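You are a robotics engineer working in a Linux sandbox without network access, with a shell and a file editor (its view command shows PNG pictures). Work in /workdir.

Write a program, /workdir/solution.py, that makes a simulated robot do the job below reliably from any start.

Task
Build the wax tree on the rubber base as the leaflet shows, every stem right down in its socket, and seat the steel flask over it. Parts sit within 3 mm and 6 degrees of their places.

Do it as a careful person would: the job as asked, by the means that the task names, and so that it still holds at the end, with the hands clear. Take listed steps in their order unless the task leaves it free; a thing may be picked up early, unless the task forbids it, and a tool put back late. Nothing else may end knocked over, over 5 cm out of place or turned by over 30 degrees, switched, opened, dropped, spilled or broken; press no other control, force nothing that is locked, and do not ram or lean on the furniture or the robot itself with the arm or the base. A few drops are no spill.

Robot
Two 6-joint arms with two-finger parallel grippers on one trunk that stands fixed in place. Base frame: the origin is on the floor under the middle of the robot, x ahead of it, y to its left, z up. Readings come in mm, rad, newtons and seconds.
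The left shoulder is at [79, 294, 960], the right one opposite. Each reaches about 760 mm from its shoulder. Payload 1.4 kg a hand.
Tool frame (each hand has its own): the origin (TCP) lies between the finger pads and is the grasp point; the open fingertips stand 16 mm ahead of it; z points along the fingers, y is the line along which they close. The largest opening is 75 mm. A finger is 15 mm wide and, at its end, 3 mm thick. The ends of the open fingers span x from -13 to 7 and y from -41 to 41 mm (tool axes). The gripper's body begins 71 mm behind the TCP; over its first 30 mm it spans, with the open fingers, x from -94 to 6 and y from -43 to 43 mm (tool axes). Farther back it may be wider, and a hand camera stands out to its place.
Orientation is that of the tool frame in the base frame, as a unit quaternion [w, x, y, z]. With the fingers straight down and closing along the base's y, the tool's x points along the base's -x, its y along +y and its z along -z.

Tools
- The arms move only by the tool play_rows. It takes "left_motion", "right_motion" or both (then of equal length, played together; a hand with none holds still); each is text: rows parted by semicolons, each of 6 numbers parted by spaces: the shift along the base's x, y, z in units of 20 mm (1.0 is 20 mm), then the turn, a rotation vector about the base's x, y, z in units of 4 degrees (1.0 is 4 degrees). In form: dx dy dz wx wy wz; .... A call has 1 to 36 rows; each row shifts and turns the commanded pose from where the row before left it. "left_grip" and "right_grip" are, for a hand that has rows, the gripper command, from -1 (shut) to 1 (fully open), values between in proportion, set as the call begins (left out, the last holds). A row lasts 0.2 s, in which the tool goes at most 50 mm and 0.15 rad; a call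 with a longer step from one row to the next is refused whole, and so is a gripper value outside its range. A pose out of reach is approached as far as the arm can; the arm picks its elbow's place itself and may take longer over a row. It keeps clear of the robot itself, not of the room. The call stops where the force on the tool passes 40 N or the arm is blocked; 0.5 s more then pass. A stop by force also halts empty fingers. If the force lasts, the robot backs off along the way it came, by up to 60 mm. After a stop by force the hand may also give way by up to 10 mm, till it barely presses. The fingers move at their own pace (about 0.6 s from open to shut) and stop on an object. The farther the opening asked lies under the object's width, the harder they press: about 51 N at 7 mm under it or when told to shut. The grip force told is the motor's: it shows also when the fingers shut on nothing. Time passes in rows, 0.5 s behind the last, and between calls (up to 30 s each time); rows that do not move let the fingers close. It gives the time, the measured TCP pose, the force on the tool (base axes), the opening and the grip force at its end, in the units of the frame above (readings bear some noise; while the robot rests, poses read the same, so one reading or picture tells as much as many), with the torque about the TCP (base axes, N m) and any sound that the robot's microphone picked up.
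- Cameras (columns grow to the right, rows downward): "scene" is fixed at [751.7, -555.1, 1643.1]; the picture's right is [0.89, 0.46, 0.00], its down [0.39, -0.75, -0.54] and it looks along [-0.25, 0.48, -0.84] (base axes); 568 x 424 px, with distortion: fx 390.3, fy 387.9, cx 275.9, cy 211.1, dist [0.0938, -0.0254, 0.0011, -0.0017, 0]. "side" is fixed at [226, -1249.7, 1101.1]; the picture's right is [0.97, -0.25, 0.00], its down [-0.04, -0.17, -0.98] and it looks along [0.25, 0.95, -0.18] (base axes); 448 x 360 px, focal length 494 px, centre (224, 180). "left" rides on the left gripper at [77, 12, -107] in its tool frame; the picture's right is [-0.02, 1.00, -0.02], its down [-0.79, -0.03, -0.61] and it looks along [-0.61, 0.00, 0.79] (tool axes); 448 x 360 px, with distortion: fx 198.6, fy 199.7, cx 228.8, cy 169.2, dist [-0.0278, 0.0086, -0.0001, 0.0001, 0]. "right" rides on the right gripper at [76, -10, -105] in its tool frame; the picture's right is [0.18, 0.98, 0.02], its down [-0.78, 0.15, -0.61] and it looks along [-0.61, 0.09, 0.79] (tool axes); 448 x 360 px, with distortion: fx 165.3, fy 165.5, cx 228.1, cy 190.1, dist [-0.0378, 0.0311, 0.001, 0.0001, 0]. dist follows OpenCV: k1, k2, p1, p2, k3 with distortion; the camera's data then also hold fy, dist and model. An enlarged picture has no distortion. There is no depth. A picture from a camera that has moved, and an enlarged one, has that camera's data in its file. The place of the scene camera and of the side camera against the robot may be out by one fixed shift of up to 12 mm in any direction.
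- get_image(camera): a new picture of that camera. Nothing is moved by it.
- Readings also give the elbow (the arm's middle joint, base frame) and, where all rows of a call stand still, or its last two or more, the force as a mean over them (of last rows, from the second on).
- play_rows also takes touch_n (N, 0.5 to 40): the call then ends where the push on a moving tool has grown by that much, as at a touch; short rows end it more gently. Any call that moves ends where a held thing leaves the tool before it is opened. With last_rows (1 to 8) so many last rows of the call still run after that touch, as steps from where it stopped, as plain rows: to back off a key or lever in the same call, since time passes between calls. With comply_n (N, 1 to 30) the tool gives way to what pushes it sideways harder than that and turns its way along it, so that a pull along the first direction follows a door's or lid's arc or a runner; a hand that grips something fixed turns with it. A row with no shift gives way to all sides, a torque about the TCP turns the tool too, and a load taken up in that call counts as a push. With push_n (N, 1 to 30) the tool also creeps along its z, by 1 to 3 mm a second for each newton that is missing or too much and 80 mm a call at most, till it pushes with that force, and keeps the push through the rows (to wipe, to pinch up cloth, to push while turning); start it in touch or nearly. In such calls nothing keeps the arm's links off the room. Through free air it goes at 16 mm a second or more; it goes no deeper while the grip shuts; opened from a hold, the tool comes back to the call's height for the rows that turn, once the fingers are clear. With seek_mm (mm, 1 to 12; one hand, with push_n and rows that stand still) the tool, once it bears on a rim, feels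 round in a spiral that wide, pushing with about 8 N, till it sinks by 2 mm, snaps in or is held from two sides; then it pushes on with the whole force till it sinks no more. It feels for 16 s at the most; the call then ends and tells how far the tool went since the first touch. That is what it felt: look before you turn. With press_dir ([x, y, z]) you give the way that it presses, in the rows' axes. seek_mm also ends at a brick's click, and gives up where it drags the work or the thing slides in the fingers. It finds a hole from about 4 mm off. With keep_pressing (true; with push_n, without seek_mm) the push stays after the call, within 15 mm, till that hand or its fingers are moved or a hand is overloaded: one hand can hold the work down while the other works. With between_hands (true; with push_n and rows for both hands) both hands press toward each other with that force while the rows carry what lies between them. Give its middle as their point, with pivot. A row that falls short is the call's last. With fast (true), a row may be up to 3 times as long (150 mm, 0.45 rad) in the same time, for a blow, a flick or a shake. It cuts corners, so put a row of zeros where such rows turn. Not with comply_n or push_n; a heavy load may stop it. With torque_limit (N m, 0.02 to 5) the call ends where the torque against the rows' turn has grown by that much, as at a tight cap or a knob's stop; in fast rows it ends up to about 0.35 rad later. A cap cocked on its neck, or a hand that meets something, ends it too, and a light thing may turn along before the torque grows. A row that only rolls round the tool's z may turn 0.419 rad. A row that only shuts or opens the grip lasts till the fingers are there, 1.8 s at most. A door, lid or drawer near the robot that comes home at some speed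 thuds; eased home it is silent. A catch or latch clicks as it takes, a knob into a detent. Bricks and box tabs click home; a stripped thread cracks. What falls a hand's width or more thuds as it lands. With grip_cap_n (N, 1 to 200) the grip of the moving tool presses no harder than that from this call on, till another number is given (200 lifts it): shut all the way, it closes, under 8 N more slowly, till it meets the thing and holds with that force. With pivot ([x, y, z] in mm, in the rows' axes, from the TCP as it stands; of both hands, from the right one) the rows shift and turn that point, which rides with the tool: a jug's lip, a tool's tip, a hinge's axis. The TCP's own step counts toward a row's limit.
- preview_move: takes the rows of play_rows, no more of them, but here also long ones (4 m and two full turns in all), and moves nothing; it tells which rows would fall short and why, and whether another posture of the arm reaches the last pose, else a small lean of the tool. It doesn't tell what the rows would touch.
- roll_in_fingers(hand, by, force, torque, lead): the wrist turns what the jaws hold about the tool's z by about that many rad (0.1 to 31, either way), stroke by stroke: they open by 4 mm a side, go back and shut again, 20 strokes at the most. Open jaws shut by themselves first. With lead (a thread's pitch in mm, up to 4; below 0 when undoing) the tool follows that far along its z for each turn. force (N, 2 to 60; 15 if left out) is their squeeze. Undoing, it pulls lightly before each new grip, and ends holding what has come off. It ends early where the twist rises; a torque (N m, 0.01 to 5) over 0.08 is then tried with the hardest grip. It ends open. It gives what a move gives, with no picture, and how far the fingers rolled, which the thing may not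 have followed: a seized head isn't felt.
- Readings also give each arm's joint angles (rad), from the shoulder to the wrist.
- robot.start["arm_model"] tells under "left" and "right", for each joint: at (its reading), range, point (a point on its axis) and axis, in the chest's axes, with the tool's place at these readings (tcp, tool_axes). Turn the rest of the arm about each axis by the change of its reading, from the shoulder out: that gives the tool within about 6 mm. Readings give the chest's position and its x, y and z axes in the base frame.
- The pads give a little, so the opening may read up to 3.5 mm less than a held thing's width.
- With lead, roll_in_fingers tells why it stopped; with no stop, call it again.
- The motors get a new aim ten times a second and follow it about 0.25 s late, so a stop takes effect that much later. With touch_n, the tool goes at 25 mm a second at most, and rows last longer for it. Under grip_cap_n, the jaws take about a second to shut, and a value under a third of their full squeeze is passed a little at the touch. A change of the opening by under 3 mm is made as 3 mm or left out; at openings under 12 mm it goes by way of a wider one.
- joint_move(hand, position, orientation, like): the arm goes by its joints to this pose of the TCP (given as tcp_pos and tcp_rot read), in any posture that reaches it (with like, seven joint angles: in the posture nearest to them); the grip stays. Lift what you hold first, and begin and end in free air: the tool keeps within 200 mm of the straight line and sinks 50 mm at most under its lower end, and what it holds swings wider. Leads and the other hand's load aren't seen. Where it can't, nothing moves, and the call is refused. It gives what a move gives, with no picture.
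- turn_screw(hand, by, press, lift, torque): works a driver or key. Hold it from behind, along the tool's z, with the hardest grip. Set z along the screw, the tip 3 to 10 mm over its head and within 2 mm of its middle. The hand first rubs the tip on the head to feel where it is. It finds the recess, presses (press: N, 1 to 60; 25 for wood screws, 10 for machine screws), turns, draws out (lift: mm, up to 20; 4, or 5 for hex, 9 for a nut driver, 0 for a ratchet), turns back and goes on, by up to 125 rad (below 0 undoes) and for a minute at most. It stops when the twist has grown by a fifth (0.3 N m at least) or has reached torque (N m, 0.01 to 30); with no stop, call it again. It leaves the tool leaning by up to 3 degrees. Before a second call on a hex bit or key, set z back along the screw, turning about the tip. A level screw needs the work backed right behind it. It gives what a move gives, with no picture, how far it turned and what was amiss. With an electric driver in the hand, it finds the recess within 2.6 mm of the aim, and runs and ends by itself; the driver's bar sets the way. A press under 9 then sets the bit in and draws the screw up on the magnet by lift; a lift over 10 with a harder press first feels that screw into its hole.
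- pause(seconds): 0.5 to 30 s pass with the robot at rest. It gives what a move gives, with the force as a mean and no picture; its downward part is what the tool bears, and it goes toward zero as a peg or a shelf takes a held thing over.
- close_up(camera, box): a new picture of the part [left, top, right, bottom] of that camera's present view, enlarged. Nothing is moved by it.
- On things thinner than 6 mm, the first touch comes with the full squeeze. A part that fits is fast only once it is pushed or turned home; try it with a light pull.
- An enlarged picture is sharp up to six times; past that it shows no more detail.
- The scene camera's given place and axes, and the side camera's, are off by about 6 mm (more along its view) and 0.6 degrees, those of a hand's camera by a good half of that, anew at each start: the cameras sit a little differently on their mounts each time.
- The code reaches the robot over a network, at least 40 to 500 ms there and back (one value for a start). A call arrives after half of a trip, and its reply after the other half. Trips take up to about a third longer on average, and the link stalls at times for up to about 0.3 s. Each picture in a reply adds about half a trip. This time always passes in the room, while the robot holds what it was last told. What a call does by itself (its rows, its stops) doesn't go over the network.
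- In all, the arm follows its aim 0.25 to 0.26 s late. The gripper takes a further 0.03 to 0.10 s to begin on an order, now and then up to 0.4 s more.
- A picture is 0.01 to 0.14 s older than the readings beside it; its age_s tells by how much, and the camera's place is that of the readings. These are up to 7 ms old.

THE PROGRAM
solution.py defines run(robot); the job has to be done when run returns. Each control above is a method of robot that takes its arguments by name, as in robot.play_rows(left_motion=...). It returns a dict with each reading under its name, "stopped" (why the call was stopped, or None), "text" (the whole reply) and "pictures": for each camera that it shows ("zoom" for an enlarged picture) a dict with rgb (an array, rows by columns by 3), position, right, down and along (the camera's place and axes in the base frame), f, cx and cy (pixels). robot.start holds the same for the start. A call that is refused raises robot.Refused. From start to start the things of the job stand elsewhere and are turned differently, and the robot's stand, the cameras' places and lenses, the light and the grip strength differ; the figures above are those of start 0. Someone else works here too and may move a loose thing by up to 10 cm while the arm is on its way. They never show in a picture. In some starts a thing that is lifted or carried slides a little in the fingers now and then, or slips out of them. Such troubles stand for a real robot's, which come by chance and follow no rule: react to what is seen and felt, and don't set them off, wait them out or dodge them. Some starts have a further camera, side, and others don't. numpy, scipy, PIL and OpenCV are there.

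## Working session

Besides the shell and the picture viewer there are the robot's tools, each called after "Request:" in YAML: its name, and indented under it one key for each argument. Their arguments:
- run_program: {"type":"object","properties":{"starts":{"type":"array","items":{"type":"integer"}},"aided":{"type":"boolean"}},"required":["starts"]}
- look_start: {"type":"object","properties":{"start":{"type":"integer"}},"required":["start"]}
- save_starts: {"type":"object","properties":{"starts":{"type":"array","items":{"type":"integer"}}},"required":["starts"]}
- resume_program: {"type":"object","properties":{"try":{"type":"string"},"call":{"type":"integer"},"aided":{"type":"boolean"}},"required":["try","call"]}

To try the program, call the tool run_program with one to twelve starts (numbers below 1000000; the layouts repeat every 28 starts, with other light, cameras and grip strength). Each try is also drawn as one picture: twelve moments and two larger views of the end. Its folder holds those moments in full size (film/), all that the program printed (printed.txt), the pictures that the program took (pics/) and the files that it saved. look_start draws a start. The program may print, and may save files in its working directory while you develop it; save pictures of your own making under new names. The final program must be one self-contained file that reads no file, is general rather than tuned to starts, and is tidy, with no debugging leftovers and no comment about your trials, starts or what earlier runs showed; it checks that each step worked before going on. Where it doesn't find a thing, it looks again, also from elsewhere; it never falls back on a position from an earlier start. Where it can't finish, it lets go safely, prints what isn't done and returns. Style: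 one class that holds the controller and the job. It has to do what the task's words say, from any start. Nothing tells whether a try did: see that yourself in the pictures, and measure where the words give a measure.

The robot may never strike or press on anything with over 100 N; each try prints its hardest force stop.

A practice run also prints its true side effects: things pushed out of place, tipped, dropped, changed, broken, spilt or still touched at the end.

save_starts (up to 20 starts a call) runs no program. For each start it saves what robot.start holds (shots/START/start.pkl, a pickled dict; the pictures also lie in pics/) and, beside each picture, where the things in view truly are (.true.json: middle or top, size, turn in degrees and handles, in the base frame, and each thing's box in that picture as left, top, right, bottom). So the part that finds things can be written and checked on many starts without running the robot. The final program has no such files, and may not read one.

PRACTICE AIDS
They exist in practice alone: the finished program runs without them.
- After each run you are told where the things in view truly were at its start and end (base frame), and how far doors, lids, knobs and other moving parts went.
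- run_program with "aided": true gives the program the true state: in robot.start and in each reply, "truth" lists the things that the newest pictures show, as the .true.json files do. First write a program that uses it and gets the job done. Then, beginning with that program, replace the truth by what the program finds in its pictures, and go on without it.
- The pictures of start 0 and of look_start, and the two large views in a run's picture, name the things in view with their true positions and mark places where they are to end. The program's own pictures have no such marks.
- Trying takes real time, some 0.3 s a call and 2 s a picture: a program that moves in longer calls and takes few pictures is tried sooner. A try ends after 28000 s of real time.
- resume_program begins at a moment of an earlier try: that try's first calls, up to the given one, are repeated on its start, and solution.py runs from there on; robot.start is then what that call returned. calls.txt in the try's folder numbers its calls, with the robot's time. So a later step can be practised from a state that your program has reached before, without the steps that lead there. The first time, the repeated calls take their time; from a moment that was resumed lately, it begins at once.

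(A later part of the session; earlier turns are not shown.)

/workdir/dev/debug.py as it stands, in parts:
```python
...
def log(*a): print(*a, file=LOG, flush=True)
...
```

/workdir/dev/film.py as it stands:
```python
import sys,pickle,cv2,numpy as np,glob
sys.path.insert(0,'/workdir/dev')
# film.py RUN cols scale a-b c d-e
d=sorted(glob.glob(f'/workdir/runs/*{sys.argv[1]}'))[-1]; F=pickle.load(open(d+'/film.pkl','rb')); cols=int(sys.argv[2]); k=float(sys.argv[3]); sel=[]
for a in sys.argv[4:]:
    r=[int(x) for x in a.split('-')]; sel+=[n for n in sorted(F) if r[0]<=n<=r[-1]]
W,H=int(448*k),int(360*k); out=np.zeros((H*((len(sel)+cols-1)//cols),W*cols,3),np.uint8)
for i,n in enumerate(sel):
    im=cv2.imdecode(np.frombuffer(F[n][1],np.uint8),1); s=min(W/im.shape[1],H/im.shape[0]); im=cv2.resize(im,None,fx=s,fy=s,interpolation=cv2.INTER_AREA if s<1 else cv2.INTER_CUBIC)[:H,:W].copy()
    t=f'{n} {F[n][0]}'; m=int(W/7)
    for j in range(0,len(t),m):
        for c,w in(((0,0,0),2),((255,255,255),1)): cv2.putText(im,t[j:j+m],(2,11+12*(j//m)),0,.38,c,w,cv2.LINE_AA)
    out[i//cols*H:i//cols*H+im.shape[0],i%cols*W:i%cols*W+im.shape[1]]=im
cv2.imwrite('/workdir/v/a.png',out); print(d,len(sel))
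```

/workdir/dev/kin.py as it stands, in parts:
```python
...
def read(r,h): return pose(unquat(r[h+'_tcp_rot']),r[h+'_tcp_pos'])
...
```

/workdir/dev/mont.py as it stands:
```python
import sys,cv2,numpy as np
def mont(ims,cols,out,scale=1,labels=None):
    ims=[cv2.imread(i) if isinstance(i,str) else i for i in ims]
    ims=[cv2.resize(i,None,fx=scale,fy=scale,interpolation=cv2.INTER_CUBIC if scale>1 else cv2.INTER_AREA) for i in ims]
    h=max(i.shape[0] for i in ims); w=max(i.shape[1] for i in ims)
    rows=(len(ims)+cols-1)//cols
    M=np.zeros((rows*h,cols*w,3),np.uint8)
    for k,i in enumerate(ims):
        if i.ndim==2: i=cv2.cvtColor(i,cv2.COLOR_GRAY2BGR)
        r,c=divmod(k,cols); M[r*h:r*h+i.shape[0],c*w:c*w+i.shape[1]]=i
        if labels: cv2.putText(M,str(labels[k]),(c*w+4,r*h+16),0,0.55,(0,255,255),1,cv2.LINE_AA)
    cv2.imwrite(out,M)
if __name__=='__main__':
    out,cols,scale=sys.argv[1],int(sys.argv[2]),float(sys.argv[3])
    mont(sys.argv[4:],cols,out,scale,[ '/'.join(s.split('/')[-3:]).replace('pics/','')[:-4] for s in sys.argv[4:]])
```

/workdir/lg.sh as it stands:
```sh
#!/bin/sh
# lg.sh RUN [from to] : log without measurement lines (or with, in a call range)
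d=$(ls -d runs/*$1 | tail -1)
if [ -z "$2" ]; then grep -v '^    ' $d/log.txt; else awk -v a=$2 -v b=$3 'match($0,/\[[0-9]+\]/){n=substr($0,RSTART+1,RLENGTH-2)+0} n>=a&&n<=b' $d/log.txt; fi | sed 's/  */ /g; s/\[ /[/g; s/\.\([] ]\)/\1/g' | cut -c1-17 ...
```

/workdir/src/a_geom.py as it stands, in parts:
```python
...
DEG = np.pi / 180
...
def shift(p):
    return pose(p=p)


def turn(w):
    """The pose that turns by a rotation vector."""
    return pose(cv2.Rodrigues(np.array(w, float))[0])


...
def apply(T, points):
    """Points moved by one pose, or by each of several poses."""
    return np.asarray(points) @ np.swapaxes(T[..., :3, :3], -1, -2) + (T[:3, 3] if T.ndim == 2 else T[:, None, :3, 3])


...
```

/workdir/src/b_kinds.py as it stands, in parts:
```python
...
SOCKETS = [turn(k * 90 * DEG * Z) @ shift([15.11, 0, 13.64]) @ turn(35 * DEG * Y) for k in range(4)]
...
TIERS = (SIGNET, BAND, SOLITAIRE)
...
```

View /workdir/v/a.png

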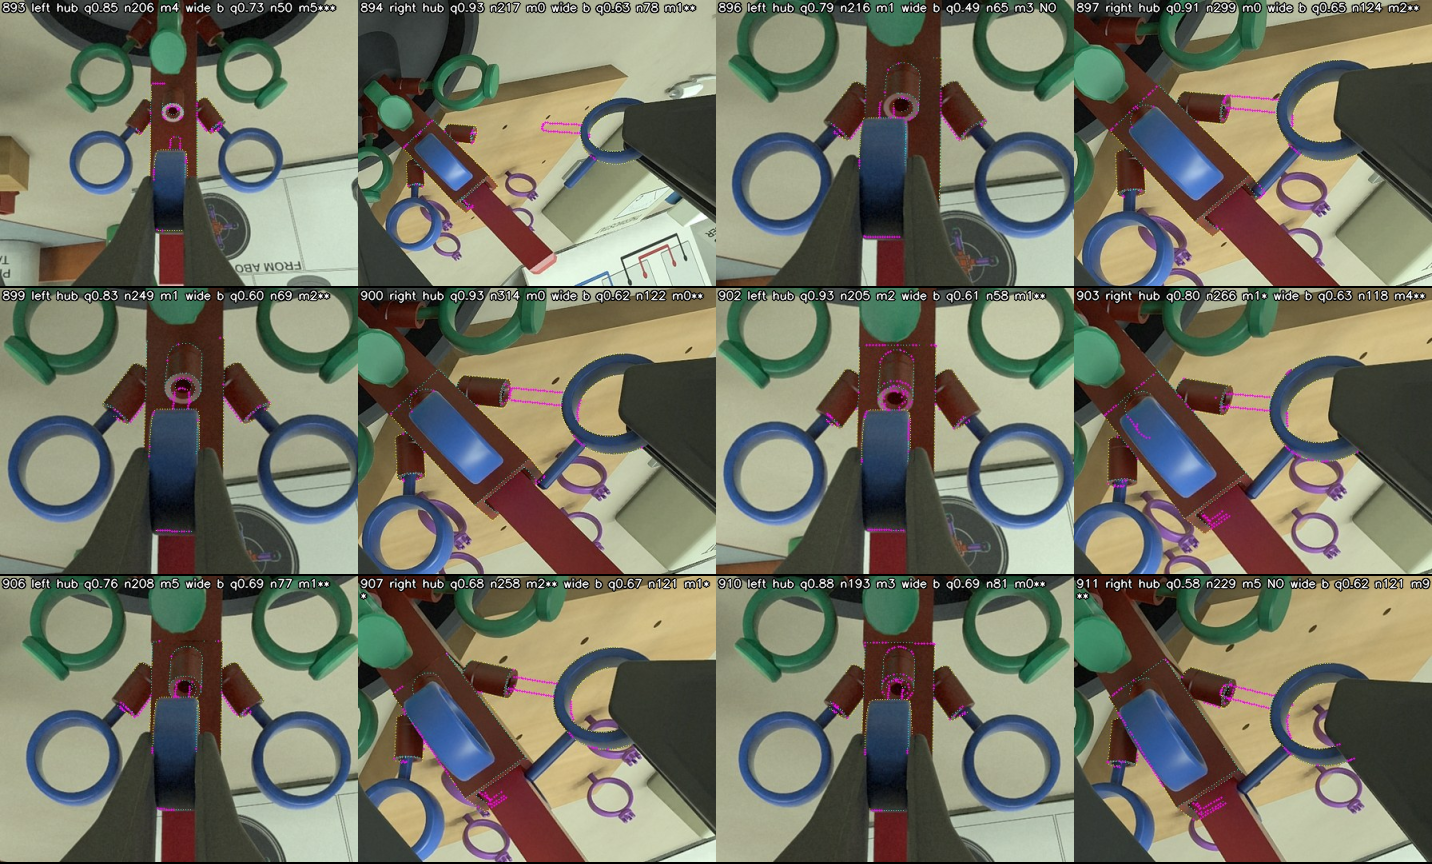

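```bash
cd /workdir && ./lg.sh 029_start6 | awk '/INSERT hub/{c++} c>=2' | grep -v -E 'turn|costs|ck |direct' | cut -c1-110 | head -48; grep -h '!!' runs/029_start6/log.txt | sed 's/"left joints allow[^"]*", //; s/"right joints allow[^"]*", //' | cut -c1-300;  ./lg.sh 029_start6 1225 1250
```

```text
INSERT hub right [0 0.01 1 ]
 fit [529] [-4.7 5.7 95.1] [1.6 -3.9 -1.4] F [-0 0 1] lag [0.1 -1.7 -2.7]
 fit [532] [0.7 -0.5 72.9] [-0.8 -0.3 0.6] F [-1 -2 2] lag [0.3 -0.1 0.8]
 fit [535] [2.7 -1 73.3] [-3.1 0.2 0.9] F [-1 0 4] lag [6.9 -1 -3.3]
 fit [539] [2.7 -3.8 73.2] [0.8 0.7 0.8] F [-1 2 2] lag [0.7 -1.3 0.3]
 fit [542] [0.2 -0.5 72.4] [0 -0.1 0.1] F [-1 1 1] lag [-0.1 -0.5 1 ]
 fit [545] [-0.3 -0.2 65.8] [-0.1 -0.1 -0 ] F [0 -1 0] lag [0.2 -0.1 1 ]
 fit [548] [2 -1 46.6] [-0.6 -0.3 -0.4] F [-1 1 2] lag [1.2 -2.1 0.2]
 fit [551] [0.8 -0.6 27.8] [-0.7 -0.7 -0.5] F [0 0 1] lag [1.5 -1.6 0.1]
 fit [554] [-0 -0.1 9.3] [-0.5 0.6 1.3] F [-1 0 1] lag [1.6 -1 0.1]
 fit [557] [-0 0.3 4 ] [-0.2 0.2 0.7] F [-2 -1 5] lag [5.2 -0.2 -2.9]
 fit [561] [0.2 -0 4.2] [0.1 -0.5 -0.1] F [0 3 1] lag [4.9 -0.7 -2.2]
 fit [565] [0.2 -0.1 4.3] [0 -0.3 -0 ] F [-1 2 2] lag [5.2 -0.4 -2.7]
 fit [569] [0.2 -0.1 4.1] [-0.1 -0.2 -0.5] F [-0 2 3] lag [6.5 -0.2 -2.7]
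 fit [573] [-1.9 -7.5 72.4] [1.1 -0.1 -0.1] F [0 1 2] lag [0.1 0.6 0.9]
 fit [576] [-1.3 -0.6 72.1] [-0.3 0.7 -0.1] F [-0 -0 2] lag [-0.2 0.7 1.1]
 fit [579] [-0.2 0.2 72.2] [-0 0.4 0 ] F [-1 0 2] lag [-0.5 0.2 0.5]
 fit [582] [5.4 -1.2 72.4] [-1.7 2 -0.3] F [-1 1 4] lag [5.6 -0.9 -2.9]
 fit [586] [0.4 -0.1 70.8] [0.5 -0.5 0.2] F [-0 -0 0] lag [-2.4 0.1 1.4]
 fit [589] [0.1 -0.2 66.1] [-0.1 -0.1 -0.1] F [1 0 1] lag [-1.9 -0 1.2]
 fit [592] [-0.3 0.1 44 ] [0.5 -0.3 0.4] F [-1 -1 1] lag [-1.3 0.5 2.1]
 fit [595] [-1.2 -0 22.8] [-0.8 0.3 -0.2] F [-1 -0 0] lag [-0.4 1.6 1.5]
 fit [598] [-0 0.1 4.1] [0.2 0.1 0.9] F [-1 0 3] lag [0.7 -0.2 -0.4]
 fit [601] [0 -0.1 3.9] [-0.3 -0.1 0.3] F [-1 -2 4] lag [4.8 -0.9 -3.6]
 fit [605] [-0 -0.1 4.1] [0.5 0.1 -0.6] F [-1 1 0] lag [5.1 -0.4 -2.5]
 fit [609] [0.3 -0.2 3.9] [-0.2 -0.1 -0.1] F [-1 2 2] lag [6.6 -0 -2.4]
 fit [613] [-2.6 -4.3 72.7] [-0.5 -0.2 0.1] F [-0 2 3] lag [0.4 0.7 1.1]
 fit [616] [-2.2 -1.5 72.1] [1.8 -1.2 -0.4] F [-0 0 3] lag [-1.4 0.1 -0.6]
 fit [619] [-1.8 -0.6 72.2] [-0.8 0.2 0.2] F [-0 -0 2] lag [0.1 1.5 1.8]
 fit [622] [0.1 0.4 72.2] [-0.2 0 -0.1] F [0 1 2] lag [-0.6 -0.1 0.4]
 fit [625] [0.5 0.3 72.1] [-1.9 0 0 ] F [-0 1 4] lag [5.2 -0.1 -2.9]
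 fit [629] [7.7 -1.6 71.4] [-1.3 1.4 0.8] F [-0 0 2] lag [6.4 -2 -3 ]
 fit [633] [-0.6 -2.8 71.4] [1.7 -0.5 -0.3] F [-0 2 3] lag [-1.3 0.1 1.1]
 fit [636] [-1.4 -1.6 71.5] [2 -0.6 -0.3] F [-0 1 1] lag [-1.4 0.6 -0.1]
 fit [639] [1 -0.3 73.3] [0.4 -0.1 -0.4] F [-1 0 1] lag [0.4 -0.7 -0 ]
 fit [642] [0.9 -0.5 65.2] [0.3 0.1 -0.3] F [0 -1 1] lag [0.3 -0.9 0.3]
 fit [645] [-0.6 -0.1 44 ] [-0.3 0.3 -0.1] F [1 -2 0] lag [-0.6 0.7 1.5]
 fit [648] [-0.2 -0.1 24.8] [0.1 0.2 0.3] F [-1 0 1] lag [0.5 0.1 0.1]
 fit [651] [-0.2 -0.1 5.1] [-0.2 0.4 -0 ] F [-1 0 1] lag [0.4 0.9 0.6]
 fit [654] [0.2 -0.1 3.2] [-0.8 -0.3 0.3] F [-0 0 2] lag [4.2 -0.6 -2.7]
 fit [658] [0.2 -0.2 3.5] [-0.2 -0.5 -0.1] F [-0 2 0] lag [5.1 -0.6 -1.7]
 fit [662] [0.1 -0.3 3.6] [-0.3 -0.6 -0.4] F [-1 1 1] lag [5.7 -0.7 -2.3]
 fit [666] [0.1 -0.3 3.9] [-0.5 -0.3 -1.8] F [-0 2 2] lag [6.3 -0.9 -2.4]
 fit [670] [-0.3 -4 72.1] [0.5 -1 0.3] F [-0 -1 2] lag [0.2 -0.2 0.6]
 fit [673] [-1.4 -0.2 72 ] [-0.1 0.1 -0.3] F [-0 -2 2] lag [-0.6 1.2 0.9]
 fit [676] [-0.8 -0.3 71.9] [-1.9 0.8 -0.4] F [-1 0 4] lag [5.2 1.2 -1.9]
 fit [680] [0.7 -0.9 72.5] [-2.1 -1.4 0.5] F [-0 -1 2] lag [6.6 -0.8 -2.5]
 fit [684] [-0 -1.3 72.7] [-1.7 -1.7 -0.4] F [0 2 2] lag [6.7 -1.5 -2.8]
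[1240] !! ['heard: thud', 'stops so far: 1, the hardest at 108 N', 'stopped in row 1 (left hand): the force on the tool passed its limit at 108 N (the readings are from after the stop); the commanded pose is now the measured one']
[1275] !! ['left hand out of reach, approached as far as the arm can: row 10 (row 10: the arm would meet the other arm; short by 17.0 mm and 0.035 rad)', 'the right forearm leant on something, up to 7 N', 'stops so far: 1, the hardest at 108 N']
[1343] !! ['left hand out of reach, approached as far as the arm can: row 13 (row 13: the arm would meet the other arm; short by 4.0 mm and 0.017 rad)', 'stops so far: 1, the hardest at 108 N']
[1345] !! ['right hand out of reach, approached as far as the arm can: row 3 (row 3: the arm would meet the other arm; short by 4.0 mm and 0.0 rad)', 'stops so far: 1, the hardest at 108 N']
[1360] !! ['left hand out of reach, approached as far as the arm can: row 8 (row 8: the arm would meet the other arm; short by 5.0 mm and 0.017 rad)', 'stops so far: 1, the hardest at 108 N']
 [1225] left hub q0.92 n354 m2 [-3.8 -0.2 2.2 0.2 -0.8 -0.5]
 [1225] left solita q0.68 n182 m15** [-4.4 -0.5 8 -0.3 -4 0.8]
 [1226] right hub q0.88 n323 m3 [-1 4.1 -0.7 0.1 0.3 -0.1]
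 [1226] right solita q0.86 n297 m2 [-0.5 0.6 0.3 -0 0.2 -0.1]
 fit [1226] [0.4 0 0.3] [-0.3 -5.5 0.5] F [1 -1 -0] lag [3.7 -0.5 2.7]
 ck [1226]
costs [13 10] [13 10]
PICK solitaire [418 314 759] left 6.7 [0.6 -0 -0.8 -0 -0 15 ] pitch 49
 turn 2.61 0 2.61 0.7
 [1232] left solita q0.87 n238 m3 [1.7 6 1.2 1.2 -0.5 -0.4]
 [1233] right solita q0.49 n67 m1 NO [-1 -2 -3.5 1.3 0.3 0.9]
 dock [1233] 0 [0 4.8 -37.4] [-0 -1 -1] F [0 -1 1]
 [1235] left solita q0.91 n234 m2 [0 0.3 2.5 0.2 0.4 0.1]
 [1236] right solita - NO 
 dock [1236] 0 [-0.8 -1.9 1.1] [0 1 0] F [-1 0 0]
 [1238] left solita q0.89 n268 m1 [-0.2 0.2 3 -0 0.1 -0.1]
 [1239] right solita - NO 
 dock [1239] 0 [-0.6 0.7 -1 ] [0 0 0] F [-0 -2 1]
[1240] !! ["left joints allow a turn about the tool's z of: [0.698, -3.491]", 'heard: thud', 'stops so far: 1, the hardest at 108 N', 'stopped in row 1 (left hand): the f
TROUBLE [1241] the left arm was stopped: stopped in row 1 (left hand): the force on the tool passed its limit at 108 N (the readings are from after the stop); the command
 ck [1241]
costs [14 13] [14 13]
PICK solitaire [418 314 760] left 6.7 [0.6 -0 -0.8 -0 -0 15 ] pitch 50
 turn 0.0 0 0.0 0.0
 [1247] left solita - NO 
 [1248] right solita - NO 
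TROUBLE [1248] the solitaire is not where it was
 ck [1248]
costs [17] [17 25]
PICK solitaire [489 191 759] right 6.7 [-0.6 0 -0.8 3 0 21 ] pitch 50
 turn 0.0 0 0.0 0.0
```

```bash
cd /workdir && python3 dev/film.py 029_start6 4 0.8 556-557 568-569 1233 1238 1239 1255
```

```text
/workdir/runs/029_start6 8
```

View /workdir/v/a.png

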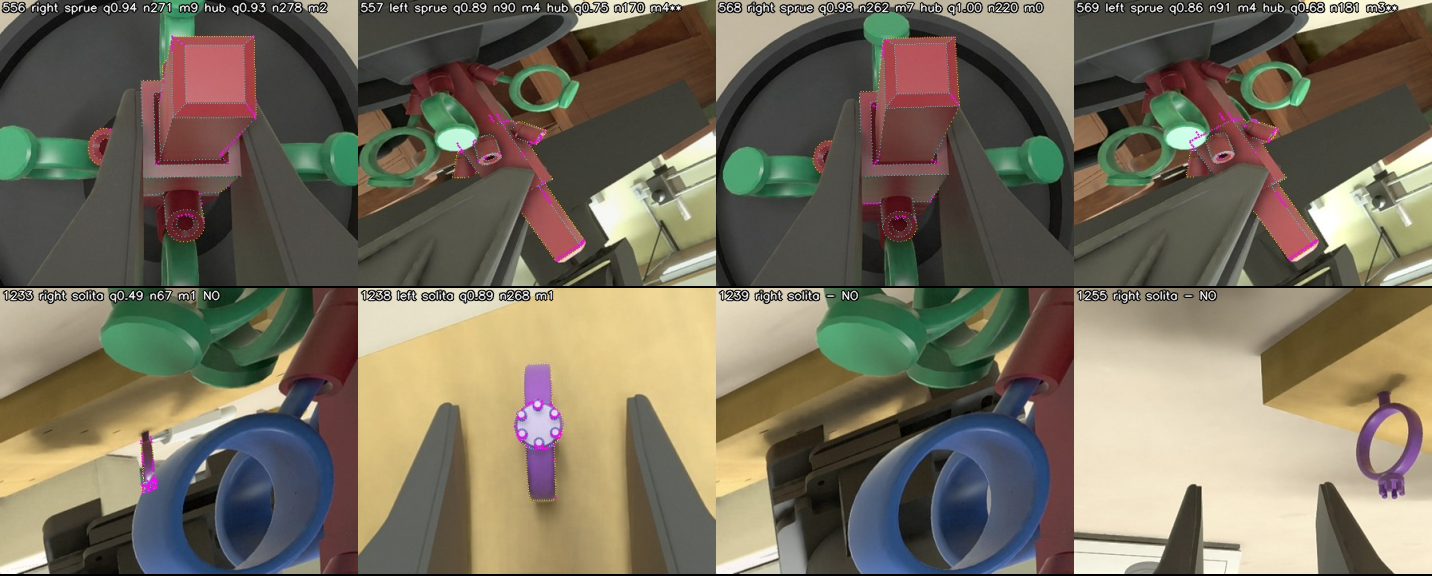

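```bash
cd /workdir && cat > dev/tape.py <<'E'
import sys,pickle,glob,numpy as np
d=sorted(glob.glob(f'/workdir/runs/*{sys.argv[1]}'))[-1]; st,T=pickle.load(open(d+'/tape.pkl','rb')); off=int(sys.argv[4]) if len(sys.argv)>4 else 0
for n in range(int(sys.argv[2]),int(sys.argv[3])+1):
    name,k,r=T[n-1-off]
    if name=='close_up': continue
    a='left' if 'left_motion' in k or k.get('hand')=='left' else 'right'
    print(n,name,a,{x:(y.count(';')+1 if 'motion' in x else y) for x,y in k.items() if x not in('position','orientation','like')},r if isinstance(r,str) else [r['clock']]+[r[a+'_'+x] for x in('tcp_pos','ft_force','gripper_width','gripper_force')])
E
python3 dev/tape.py 029_start6 1234 1242; grep -h -A9 'PICK solit' runs/029_start14/log.txt runs/029_start6/log.txt >/dev/null; for s in 14 6; do ./lg.sh 029_start$s | awk '/PICK solit/{p=1} /INSERT|TROUBLE/{p=0} p' | grep -E 'PICK|closed|in hand'; done; python3 dev/film.py 029_start6 2 1.6 557 569
```

```text
1234 play_rows left {'left_motion': 15} [1858.9, [420.7, 291.6, 778.2], [-0.9, 0.0, 0.0], 25.1, 0.0]
1237 play_rows left {'left_motion': 12} [1862.2, [422.8, 290.0, 780.3], [-0.2, -1.9, 1.4], 25.1, 0.1]
1240 play_rows left {'left_motion': 5, 'left_grip': -1.0, 'grip_cap_n': 20} [1864.5, [427.1, 293.6, 792.1], [-2.2, 1.4, 0.8], 0.0, 6.9]
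1241 joint_move left {'hand': 'left'} [1865.2, [425.9, 293.2, 790.6], [-0.3, 1.0, 0.1], 0.3, 0.1]
1242 play_rows left {'left_motion': 11} [1868.0, [421.1, 270.5, 815.2], [0.2, 0.0, -1.2], 0.3, 0.1]
PICK solitaire [495 296 758] left 6.7 [-0.5 0 -0.9 10 0 11 ] pitch 60
 closed 4.8 19.8
 in hand [-0.7 0.5 0.8 1 -2.2 -5.4]
PICK solitaire [443 250 759] left 6.7 [-0.3 0 -0.9 5 -0 14 ] pitch 70
 closed 5.5 21.7
 in hand [0.9 0.1 1 0.3 0.5 -0.6]
PICK solitaire [442 294 759] left 6.7 [-0 0 -1 -0 0 15] pitch 90
 closed 5.2 20.5
 in hand [0.5 0.2 -0.3 0.2 -2.2 0 ]
PICK solitaire [444 205 759] right 6.7 [-0.8 0 -0.6 10 0 11 ] pitch 40
 closed 5.2 20.5
 in hand [-0.2 -0.1 0.1 0.4 -1.8 -0.4]
PICK solitaire [468 322 759] left 6.7 [-0.2 0 -1 5 0 14 ] pitch 80
 closed 5.7 20.2
 in hand [0.8 0.3 1 -1 0.4 0.5]
PICK solitaire [431 226 759] left 6.7 [0.2 0 -1 -0 0 15 ] pitch 80
 closed 5.1 19.8
 in hand [2.6 0.2 0.4 -0.5 0.5 0.9]
PICK solitaire [418 314 759] left 6.7 [0.6 -0 -0.8 -0 -0 15 ] pitch 49
PICK solitaire [418 314 760] left 6.7 [0.6 -0 -0.8 -0 -0 15 ] pitch 50
PICK solitaire [489 191 759] right 6.7 [-0.6 0 -0.8 3 0 21 ] pitch 50
PICK solitaire [464 217 761] left 3.4 [0.5 0.3 -0.8 7.8 8.1 13.6] pitch 63
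 closed 0.0 23.8
/workdir/runs/029_start6 2
```

View /workdir/v/a.png

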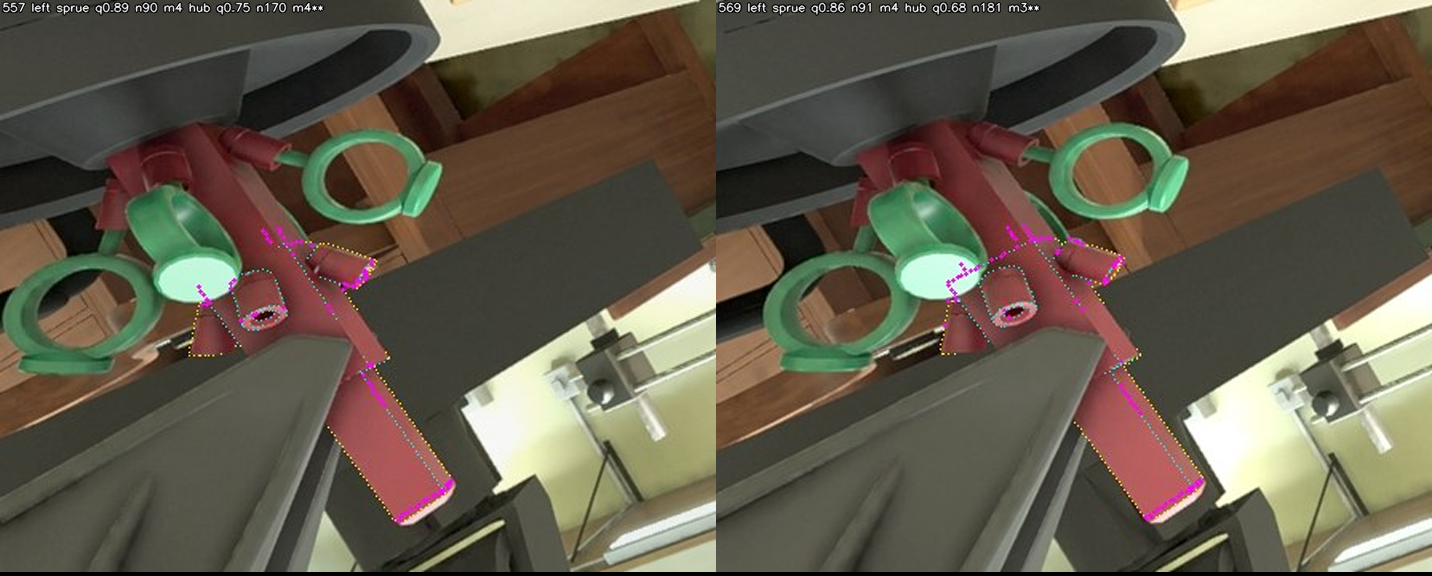

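```bash
cd /workdir && cat > dev/fin.py <<'E'
import sys,re,glob,numpy as np
np.set_printoptions(precision=1,suppress=True,linewidth=200)
R={}
for d in sorted(sum([glob.glob(f'/workdir/runs/{a}*') for a in sys.argv[1].split(',')],[])):
    L=[l for l in open(d+'/log.txt') if not l.startswith('    ')]; cur=None
    for l in L+['  ck']:
        if l.startswith('INSERT'): cur=l.split()[1]; F=[]
        elif l.startswith('TROUBLE'): cur=None
        elif l.startswith('  fit') and cur: F.append([float(x) for x in re.findall(r'-?\d+\.?\d*',l)])
        elif l.startswith('  ck') and cur:
            if len(F)>1: R.setdefault(cur,[]).append((d.split('start')[-1],len(F),F[-2],F[-1]))
            cur=None
for k,v in R.items():
    print(k,len(v),'fits/insert',np.mean([x[1] for x in v]).round(1))
    print('   '+' '.join(f"{s}@{b[0]:.0f}:{a[3]:.1f}>{b[3]:.1f}/{np.hypot(*b[4:6]):.1f}/{b[6]:.1f}" for s,n,a,b in sorted(v,key=lambda x:x[3][3])))
E
python3 dev/fin.py 029
```

```text
sprue 5 fits/insert 7.0
   8@172:-0.7>-1.0/0.5/0.5 13@189:-1.4>-0.4/0.1/0.5 14@184:-0.2>0.1/0.1/0.7 10@169:0.1>0.3/0.3/0.8 6@170:0.1>0.4/0.1/-0.2
hub 12 fits/insert 11.7
   6@220:-0.6>-1.4/0.4/-0.5 13@624:-1.3>-1.3/0.6/0.5 8@247:0.1>-1.2/1.3/1.8 13@295:-1.6>-1.1/0.5/-0.6 10@220:-1.4>-0.9/0.5/-0.1 14@546:-1.0>-0.9/0.2/-0.2 8@674:-0.6>-0.7/0.2/0.5 14@772:-1.0>-0.5/0.1/-0.5 6@914:-0.2>-0.3/0.7/-0.4 6@1152:0.3>0.3/1.5/-0.0 10@717:1.2>0.7/0.3/-0.7 14@228:0.9>1.0/0.6/0.1
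signet 20 fits/insert 7.8
   10@495:0.3>0.4/4.5/2.3 13@578:0.6>0.5/4.7/-0.5 14@498:0.7>0.6/5.7/-0.4 8@358:0.4>0.6/6.6/0.8 13@369:0.2>0.7/5.2/-0.3 6@289:0.8>0.7/5.9/-0.4 13@433:0.9>0.8/5.3/0.7 14@302:0.5>0.8/5.4/-0.1 6@511:0.7>0.8/5.3/-0.1 10@384:0.8>0.9/5.1/0.0 13@515:0.2>0.9/5.1/-2.4 14@362:0.5>0.9/5.6/-0.7 14@434:1.0>0.9/6.1/-0.0 6@354:0.8>0.9/5.5/0.1 8@534:0.4>0.9/5.7/-0.0 10@287:1.0>1.0/5.5/0.6 10@638:0.5>1.0/5.7/-1.7 8@428:0.6>1.0/5.3/0.2 8@621:0.9>1.0/5.3/-0.1 6@415:1.2>1.1/6.0/0.0
wide 23 fits/insert 7.8
   13@658:0.4>0.3/5.5/1.7 14@663:0.6>0.4/2.0/0.4 6@947:0.3>0.5/5.5/0.4 10@999:0.6>0.6/6.5/7.8 10@1052:0.6>0.6/6.7/5.0 13@803:0.7>0.6/5.3/1.6 10@900:2.3>0.7/6.0/-0.1 10@963:0.3>0.7/6.9/4.8 10@1091:0.7>0.7/6.4/4.6 13@704:0.7>0.7/5.4/0.8 14@628:0.5>0.7/6.1/0.6 13@746:0.7>0.8/5.4/1.7 8@731:0.9>0.9/5.5/0.7 10@819:0.8>1.0/8.4/6.1 10@1131:1.1>1.1/5.9/0.1 14@701:0.9>1.1/5.6/0.3 6@1042:0.9>1.1/5.2/0.9 8@776:1.1>1.1/4.4/2.0 8@825:0.9>1.1/5.0/-0.2 10@771:1.6>1.2/4.9/-0.3 14@588:0.6>1.2/5.7/-0.3 6@1090:1.1>1.2/5.8/0.4 6@1002:1.9>1.8/3.4/1.0
solitaire 6 fits/insert 7.2
   14@901:-1.0>0.0/5.8/1.5 6@1226:0.4>0.3/5.5/0.5 6@1191:0.6>0.5/5.4/-0.3 14@865:0.6>0.7/6.1/1.0 14@946:0.8>1.1/2.9/0.4 14@820:1.2>1.3/5.5/-0.0
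flask 1 fits/insert 12.0
   14@999:0.5>0.4/0.1/0.4
```

```bash
cd /workdir && ls v | head -80 | tr '\n' ' '; for d in runs/00[0-6]*; do echo $d $(ls $d/pics 2>/dev/null | wc -l); done
```

```text
1.txt 2.txt a.png b.png fit_base.png fit_hub.png fit_signet.png fit_solitaire.png fit_sprue.png fit_wide.png runs/002_start0 8
runs/004_start5 38
runs/005_start4 26
runs/006_start9 8
```

```bash
cd /workdir && ls runs/002_start0/pics runs/004_start5/pics | tr '\n' ' '; python3 dev/mont.py v/a.png 7 0.4 runs/004_start5/pics/*.png
```

```text
runs/002_start0/pics: 000_left.json 000_left.png 000_right.json 000_right.png 000_scene.json 000_scene.png 000_side.json 000_side.png  runs/004_start5/pics: 000_left.json 000_left.png 000_right.json 000_right.png 000_scene.json 000_scene.png 000_side.json 000_side.png 001_zoom.json 001_zoom.png 002_zoom.json 002_zoom.png 003_zoom.json 003_zoom.png 004_zoom.json 004_zoom.png 005_zoom.json 005_zoom.png 006_zoom.json 006_zoom.png 007_zoom.json 007_zoom.png 008_zoom.json 008_zoom.png 009_zoom.json 009_zoom.png 010_zoom.json 010_zoom.png 011_zoom.json 011_zoom.png 012_zoom.json 012_zoom.png 013_zoom.json 013_zoom.png 014_zoom.json 014_zoom.png 015_zoom.json 015_zoom.png 
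```

View /workdir/v/a.png

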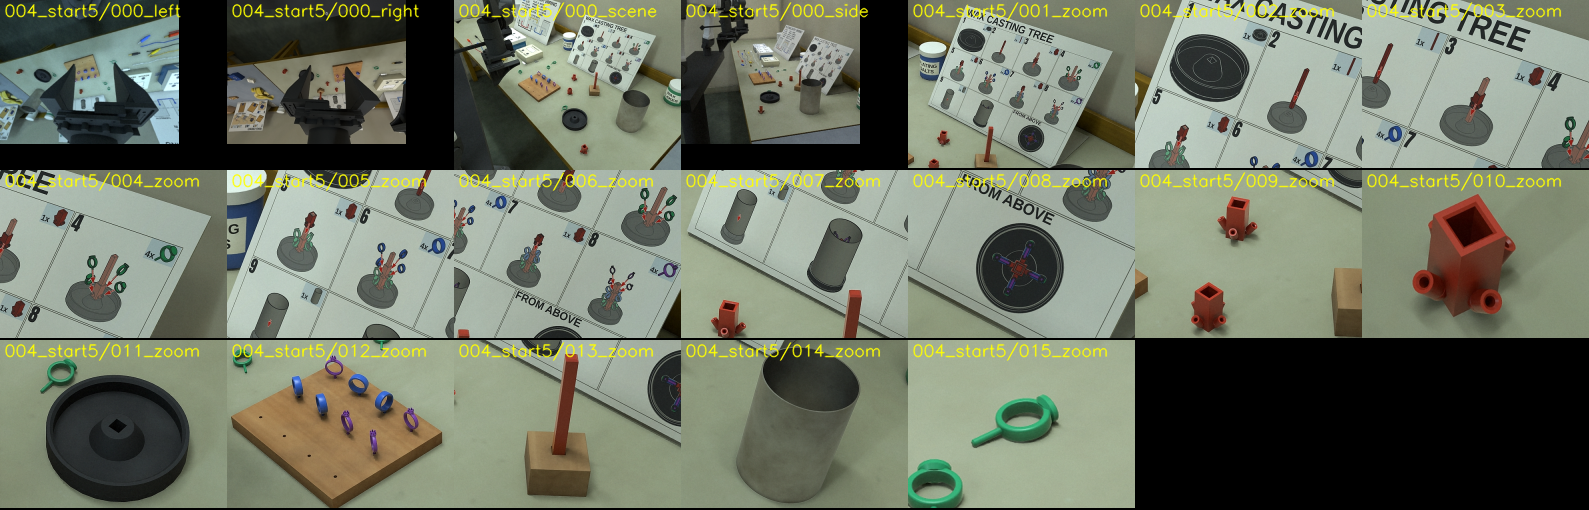

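```bash
cd /workdir && cat > /tmp/l.py <<'E'
import cv2,numpy as np,sys
src=''.join(open(f'/workdir/src/{n}.py').read() for n in('a_geom','b_kinds')); exec(src)
im=cv2.imread('runs/004_start5/pics/008_zoom.png'); g=cv2.cvtColor(im,6)
m=(g<75).astype(np.uint8); m=cv2.morphologyEx(m,cv2.MORPH_CLOSE,np.ones((9,9)))
c=max(cv2.findContours(m,0,1)[0],key=cv2.contourArea); (cx,cy),(a,b),t=cv2.fitEllipse(c); t*=DEG
R=np.array([[np.cos(t),-np.sin(t)],[np.sin(t),np.cos(t)]]); k=7; A=R@np.diag([a/2,b/2])@R.T/56/k
o=cv2.warpAffine(im,np.c_[A,[cx,cy]-A@[420,420]],(840,840),flags=cv2.WARP_INVERSE_MAP|cv2.INTER_CUBIC); o=(255*(o/255)**.6).astype(np.uint8)
for r in (30,35,40,50): cv2.circle(o,(420,420),r*k,(0,255,255),1)
cv2.imwrite('v/a.png',o)
for K in TIERS:
    for d,dr in((8,0),(7.2,0),(7.2,5.4)):
        p=apply(SOCKETS[0]@shift(-4*Z)@turn(dr*DEG*Y)@shift(-K.tip-(d-4)*Z),K.shape.points); print(K.name,d,dr,p[:,0].max().round(1))
E
python3 /tmp/l.py
```

```text
signet ring 8 0 37.6
signet ring 7.2 0 38.1
signet ring 7.2 5.4 40.2
wide band 8 0 35.2
wide band 7.2 0 35.6
wide band 7.2 5.4 37.2
solitaire 8 0 34.9
solitaire 7.2 0 35.4
solitaire 7.2 5.4 37.8
```

View /workdir/v/a.png

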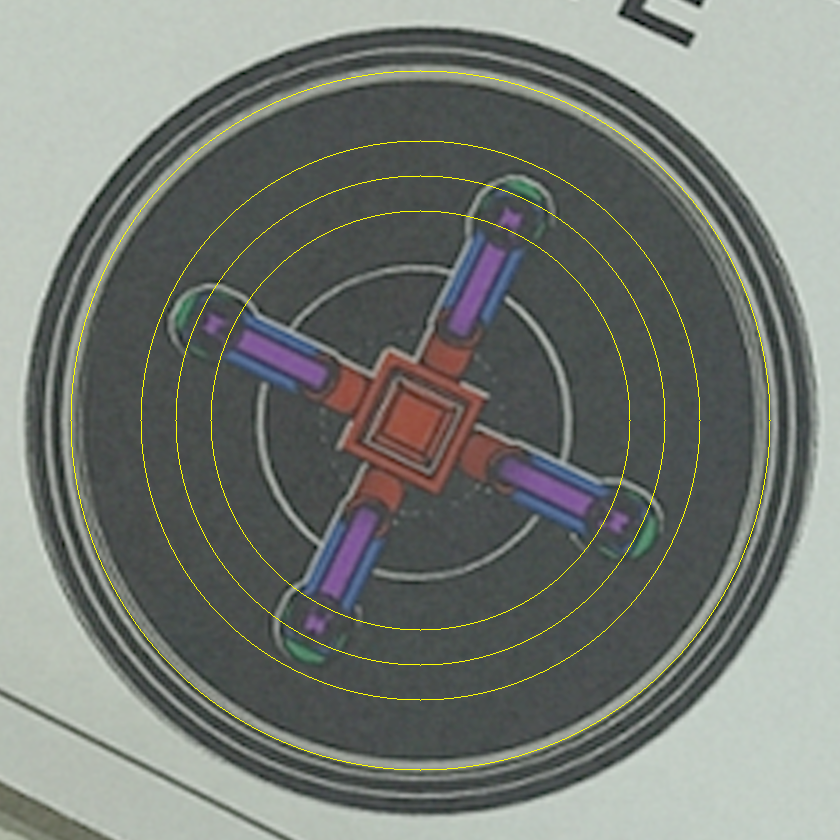

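```bash
cd /workdir
grep -h '!!' runs/029_start10/log.txt | sed 's/"left joints allow[^"]*", //; s/"right joints allow[^"]*", //; s/hand out of reach, approached as far as the arm can//' | cut -c1-200; ./lg.sh 029_start10 808 819 | cut -c1-100; python3 dev/film.py 029_start10 4 0.8 813-819 1046-1052
```

```text
[409] !! ["right : row 1 (row 1: the arm would meet the robot's body; short by 40.0 mm and 0.0 rad)", "right joints allow a turn about the tool's z of: [0.698, 0.0]"]
[736] !! ['left : row 11 (row 11: joint 4 at its end (1 is at the shoulder); short by 16.0 mm and 0.07 rad)', "left joints allow a turn about the tool's z of: [0.0, -1.222]"]
[1153] !! ['left : row 34 (row 34: joint 4 at its end (1 is at the shoulder); short by 5.0 mm and 0.035 rad)', "left joints allow a turn about the tool's z of: [1.396, -2.094]"]
[1184] !! ['left : row 9 (row 9: joint 4 at its end (1 is at the shoulder); short by 9.0 mm and 0.0 rad)', "left joints allow a turn about the tool's z of: [0.0, -0.698]"]
[1190] !! ['left : row 2 (row 2: joint 4 at its end (1 is at the shoulder); short by 5.0 mm and 0.017 rad)', "left joints allow a turn about the tool's z of: [0.0, -0.698]"]
[1196] !! ['left : row 2 (row 2: joint 4 at its end (1 is at the shoulder); short by 7.0 mm and 0.017 rad)', "left joints allow a turn about the tool's z of: [0.0, -0.698]"]
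[1202] !! ['left : row 2 (row 2: joint 4 at its end (1 is at the shoulder); short by 7.0 mm and 0.0 rad)', "left joints allow a turn about the tool's z of: [0.0, -0.698]"]
 [808] right hub q0.80 n318 m0 [0.1 -0.5 -0.1 0 0 -0.1]
 [808] right wide b q0.72 n104 m1** [0.3 -1.8 -0.3 0 -0.2 0 ]
 fit [808] [0.3 0.5 10.1] [0.1 0 -0 ] F [-2 1 -0] lag [-0.3 0.5 -0.1]
 [810] left hub q0.71 n192 m1** [0.2 -0.5 0.8 -0 -0.3 -0.4]
 [810] left wide b q0.75 n79 m2** [-1.2 0 1.9 -0.4 0.1 -0.2]
 [811] right hub q0.79 n317 m1 [-0.3 -0.3 -0.1 0 -0.1 -0.4]
 [811] right wide b q0.64 n81 m1** [0.5 -1.6 -0.5 0 -0.2 0.1]
 fit [811] [0.2 -0.1 2.9] [0.3 -0.5 0.6] F [-1 1 0] lag [-0.7 0.3 -0.2]
 [813] left hub q0.83 n174 m1 [-0.1 -0.6 0.8 0.1 0.5 -0.6]
 [813] left wide b q0.79 n83 m2 [-1.1 0.1 2.1 -0.1 0.1 0 ]
 [814] right hub q0.78 n309 m6 [-0.9 -0.7 -0.1 0 -1.2 -0.3]
 [814] right wide b q0.65 n77 m1*** [0.4 -2.2 -0.8 -0.1 -0.2 0.9]
 fit [814] [-0.3 -0.4 0.8] [0.2 -0.5 1.1] F [-2 1 3] lag [-0.6 0.5 -2.5]
 [818] left hub q0.91 n322 m1 [3.3 -1.8 -0.4 -0.1 0.9 1.7]
 [818] left wide b q0.98 n146 m6 [-3.4 0.7 3.5 0.7 -1.3 -0.7]
 [819] right hub q0.76 n309 m0 [0.7 0.1 -0.1 -0.1 -0 -0.3]
 [819] right wide b q0.64 n147 m6*** [-0.6 -1.6 0.9 6.8 -4.8 7.1]
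 fit [819] [0.3 2.8 1 ] [6.4 -5.5 6.1] F [1 -2 -0] lag [1.9 -0.2 0.6]
 ck [819]
costs [5] [5 5 7]
PICK wide band [371 70 812] right 7.9 [-0.2 -0 -1 5 -0 14 ] pitch 59
/workdir/runs/029_start10 8
```

View /workdir/v/a.png

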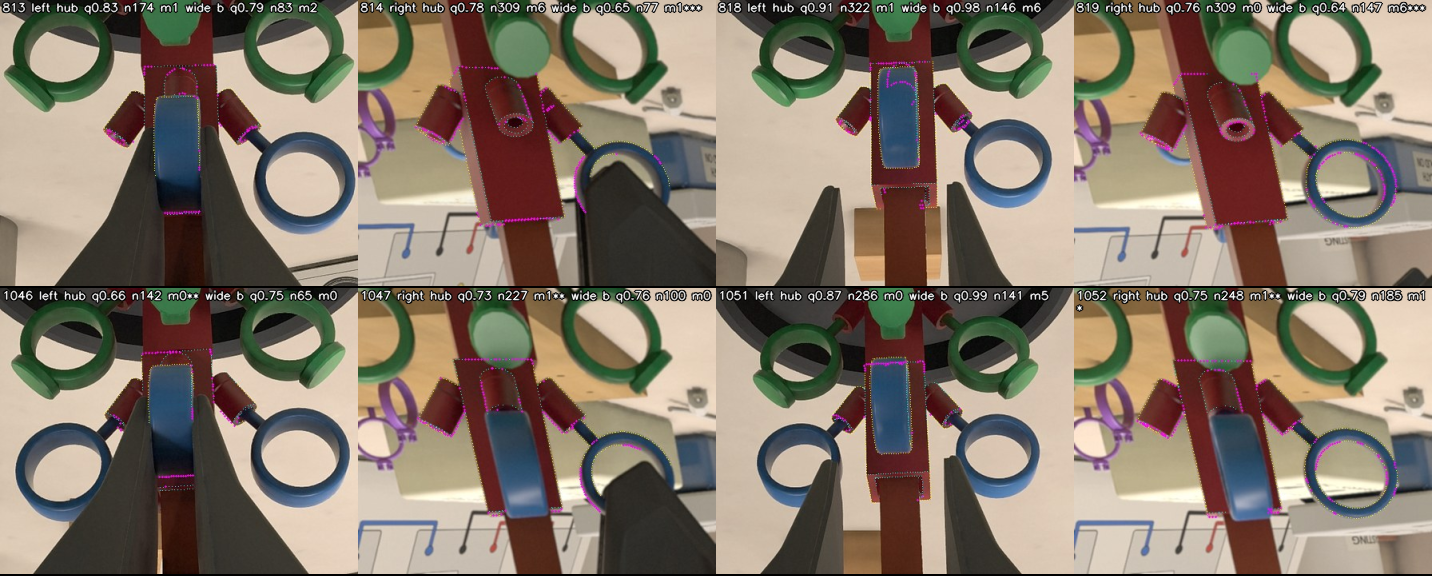

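```bash
cd /workdir && cat dev/crop.py; ls runs/029_start10/pics | wc -l; ls runs/029_start10/pics | tail -3;  python3 - <<'E'
import pickle,cv2,numpy as np
F=pickle.load(open('/workdir/runs/029_start10/film.pkl','rb'))
ims=[]
for n,(x,y) in((808,(340,240)),(819,(345,232)),(1052,(345,228)),(1051,(220,150))):
    im=cv2.imdecode(np.frombuffer(F[n][1],np.uint8),1); ims.append(cv2.resize(im[y-90:y+90,x-90:x+90],None,fx=2.2,fy=2.2,interpolation=cv2.INTER_CUBIC))
cv2.imwrite('/workdir/v/a.png',np.hstack(ims))
E
```

```text
import sys,glob,cv2,numpy as np
sys.path.insert(0,'/workdir/dev')
from mont import mont
def picmap(d):
    calls=[int(l.split()[0]) for l in open(d+'/calls.txt') if 'close_up' in l]
    return dict(zip(calls,sorted(glob.glob(d+'/pics/*_zoom.png'),key=lambda f:int(f.split('/')[-1].split('_')[0]))))
if __name__=='__main__':
  # crop.py RUN cols gamma n:cx,cy,r ...   (n = call number)
  d=sorted(glob.glob(f'/workdir/runs/*{sys.argv[1]}'))[-1]; ims=[]; L=[]; M=picmap(d)
  for a in sys.argv[4:]:
    n,*b=a.split(':'); im=cv2.imread(M[int(n)])
    if b:
        x,y,r=map(int,b[0].split(',')); im=cv2.getRectSubPix(im,(2*r,2*r),(x,y)); im=cv2.resize(im,(440,440),interpolation=cv2.INTER_CUBIC)
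    ims.append((255*(im/255)**float(sys.argv[3])).astype(np.uint8)); L.append(n)
  mont(ims,int(sys.argv[2]),'/workdir/v/a.png',1,L)
1450
998_zoom.png
999_zoom.json
999_zoom.png
```

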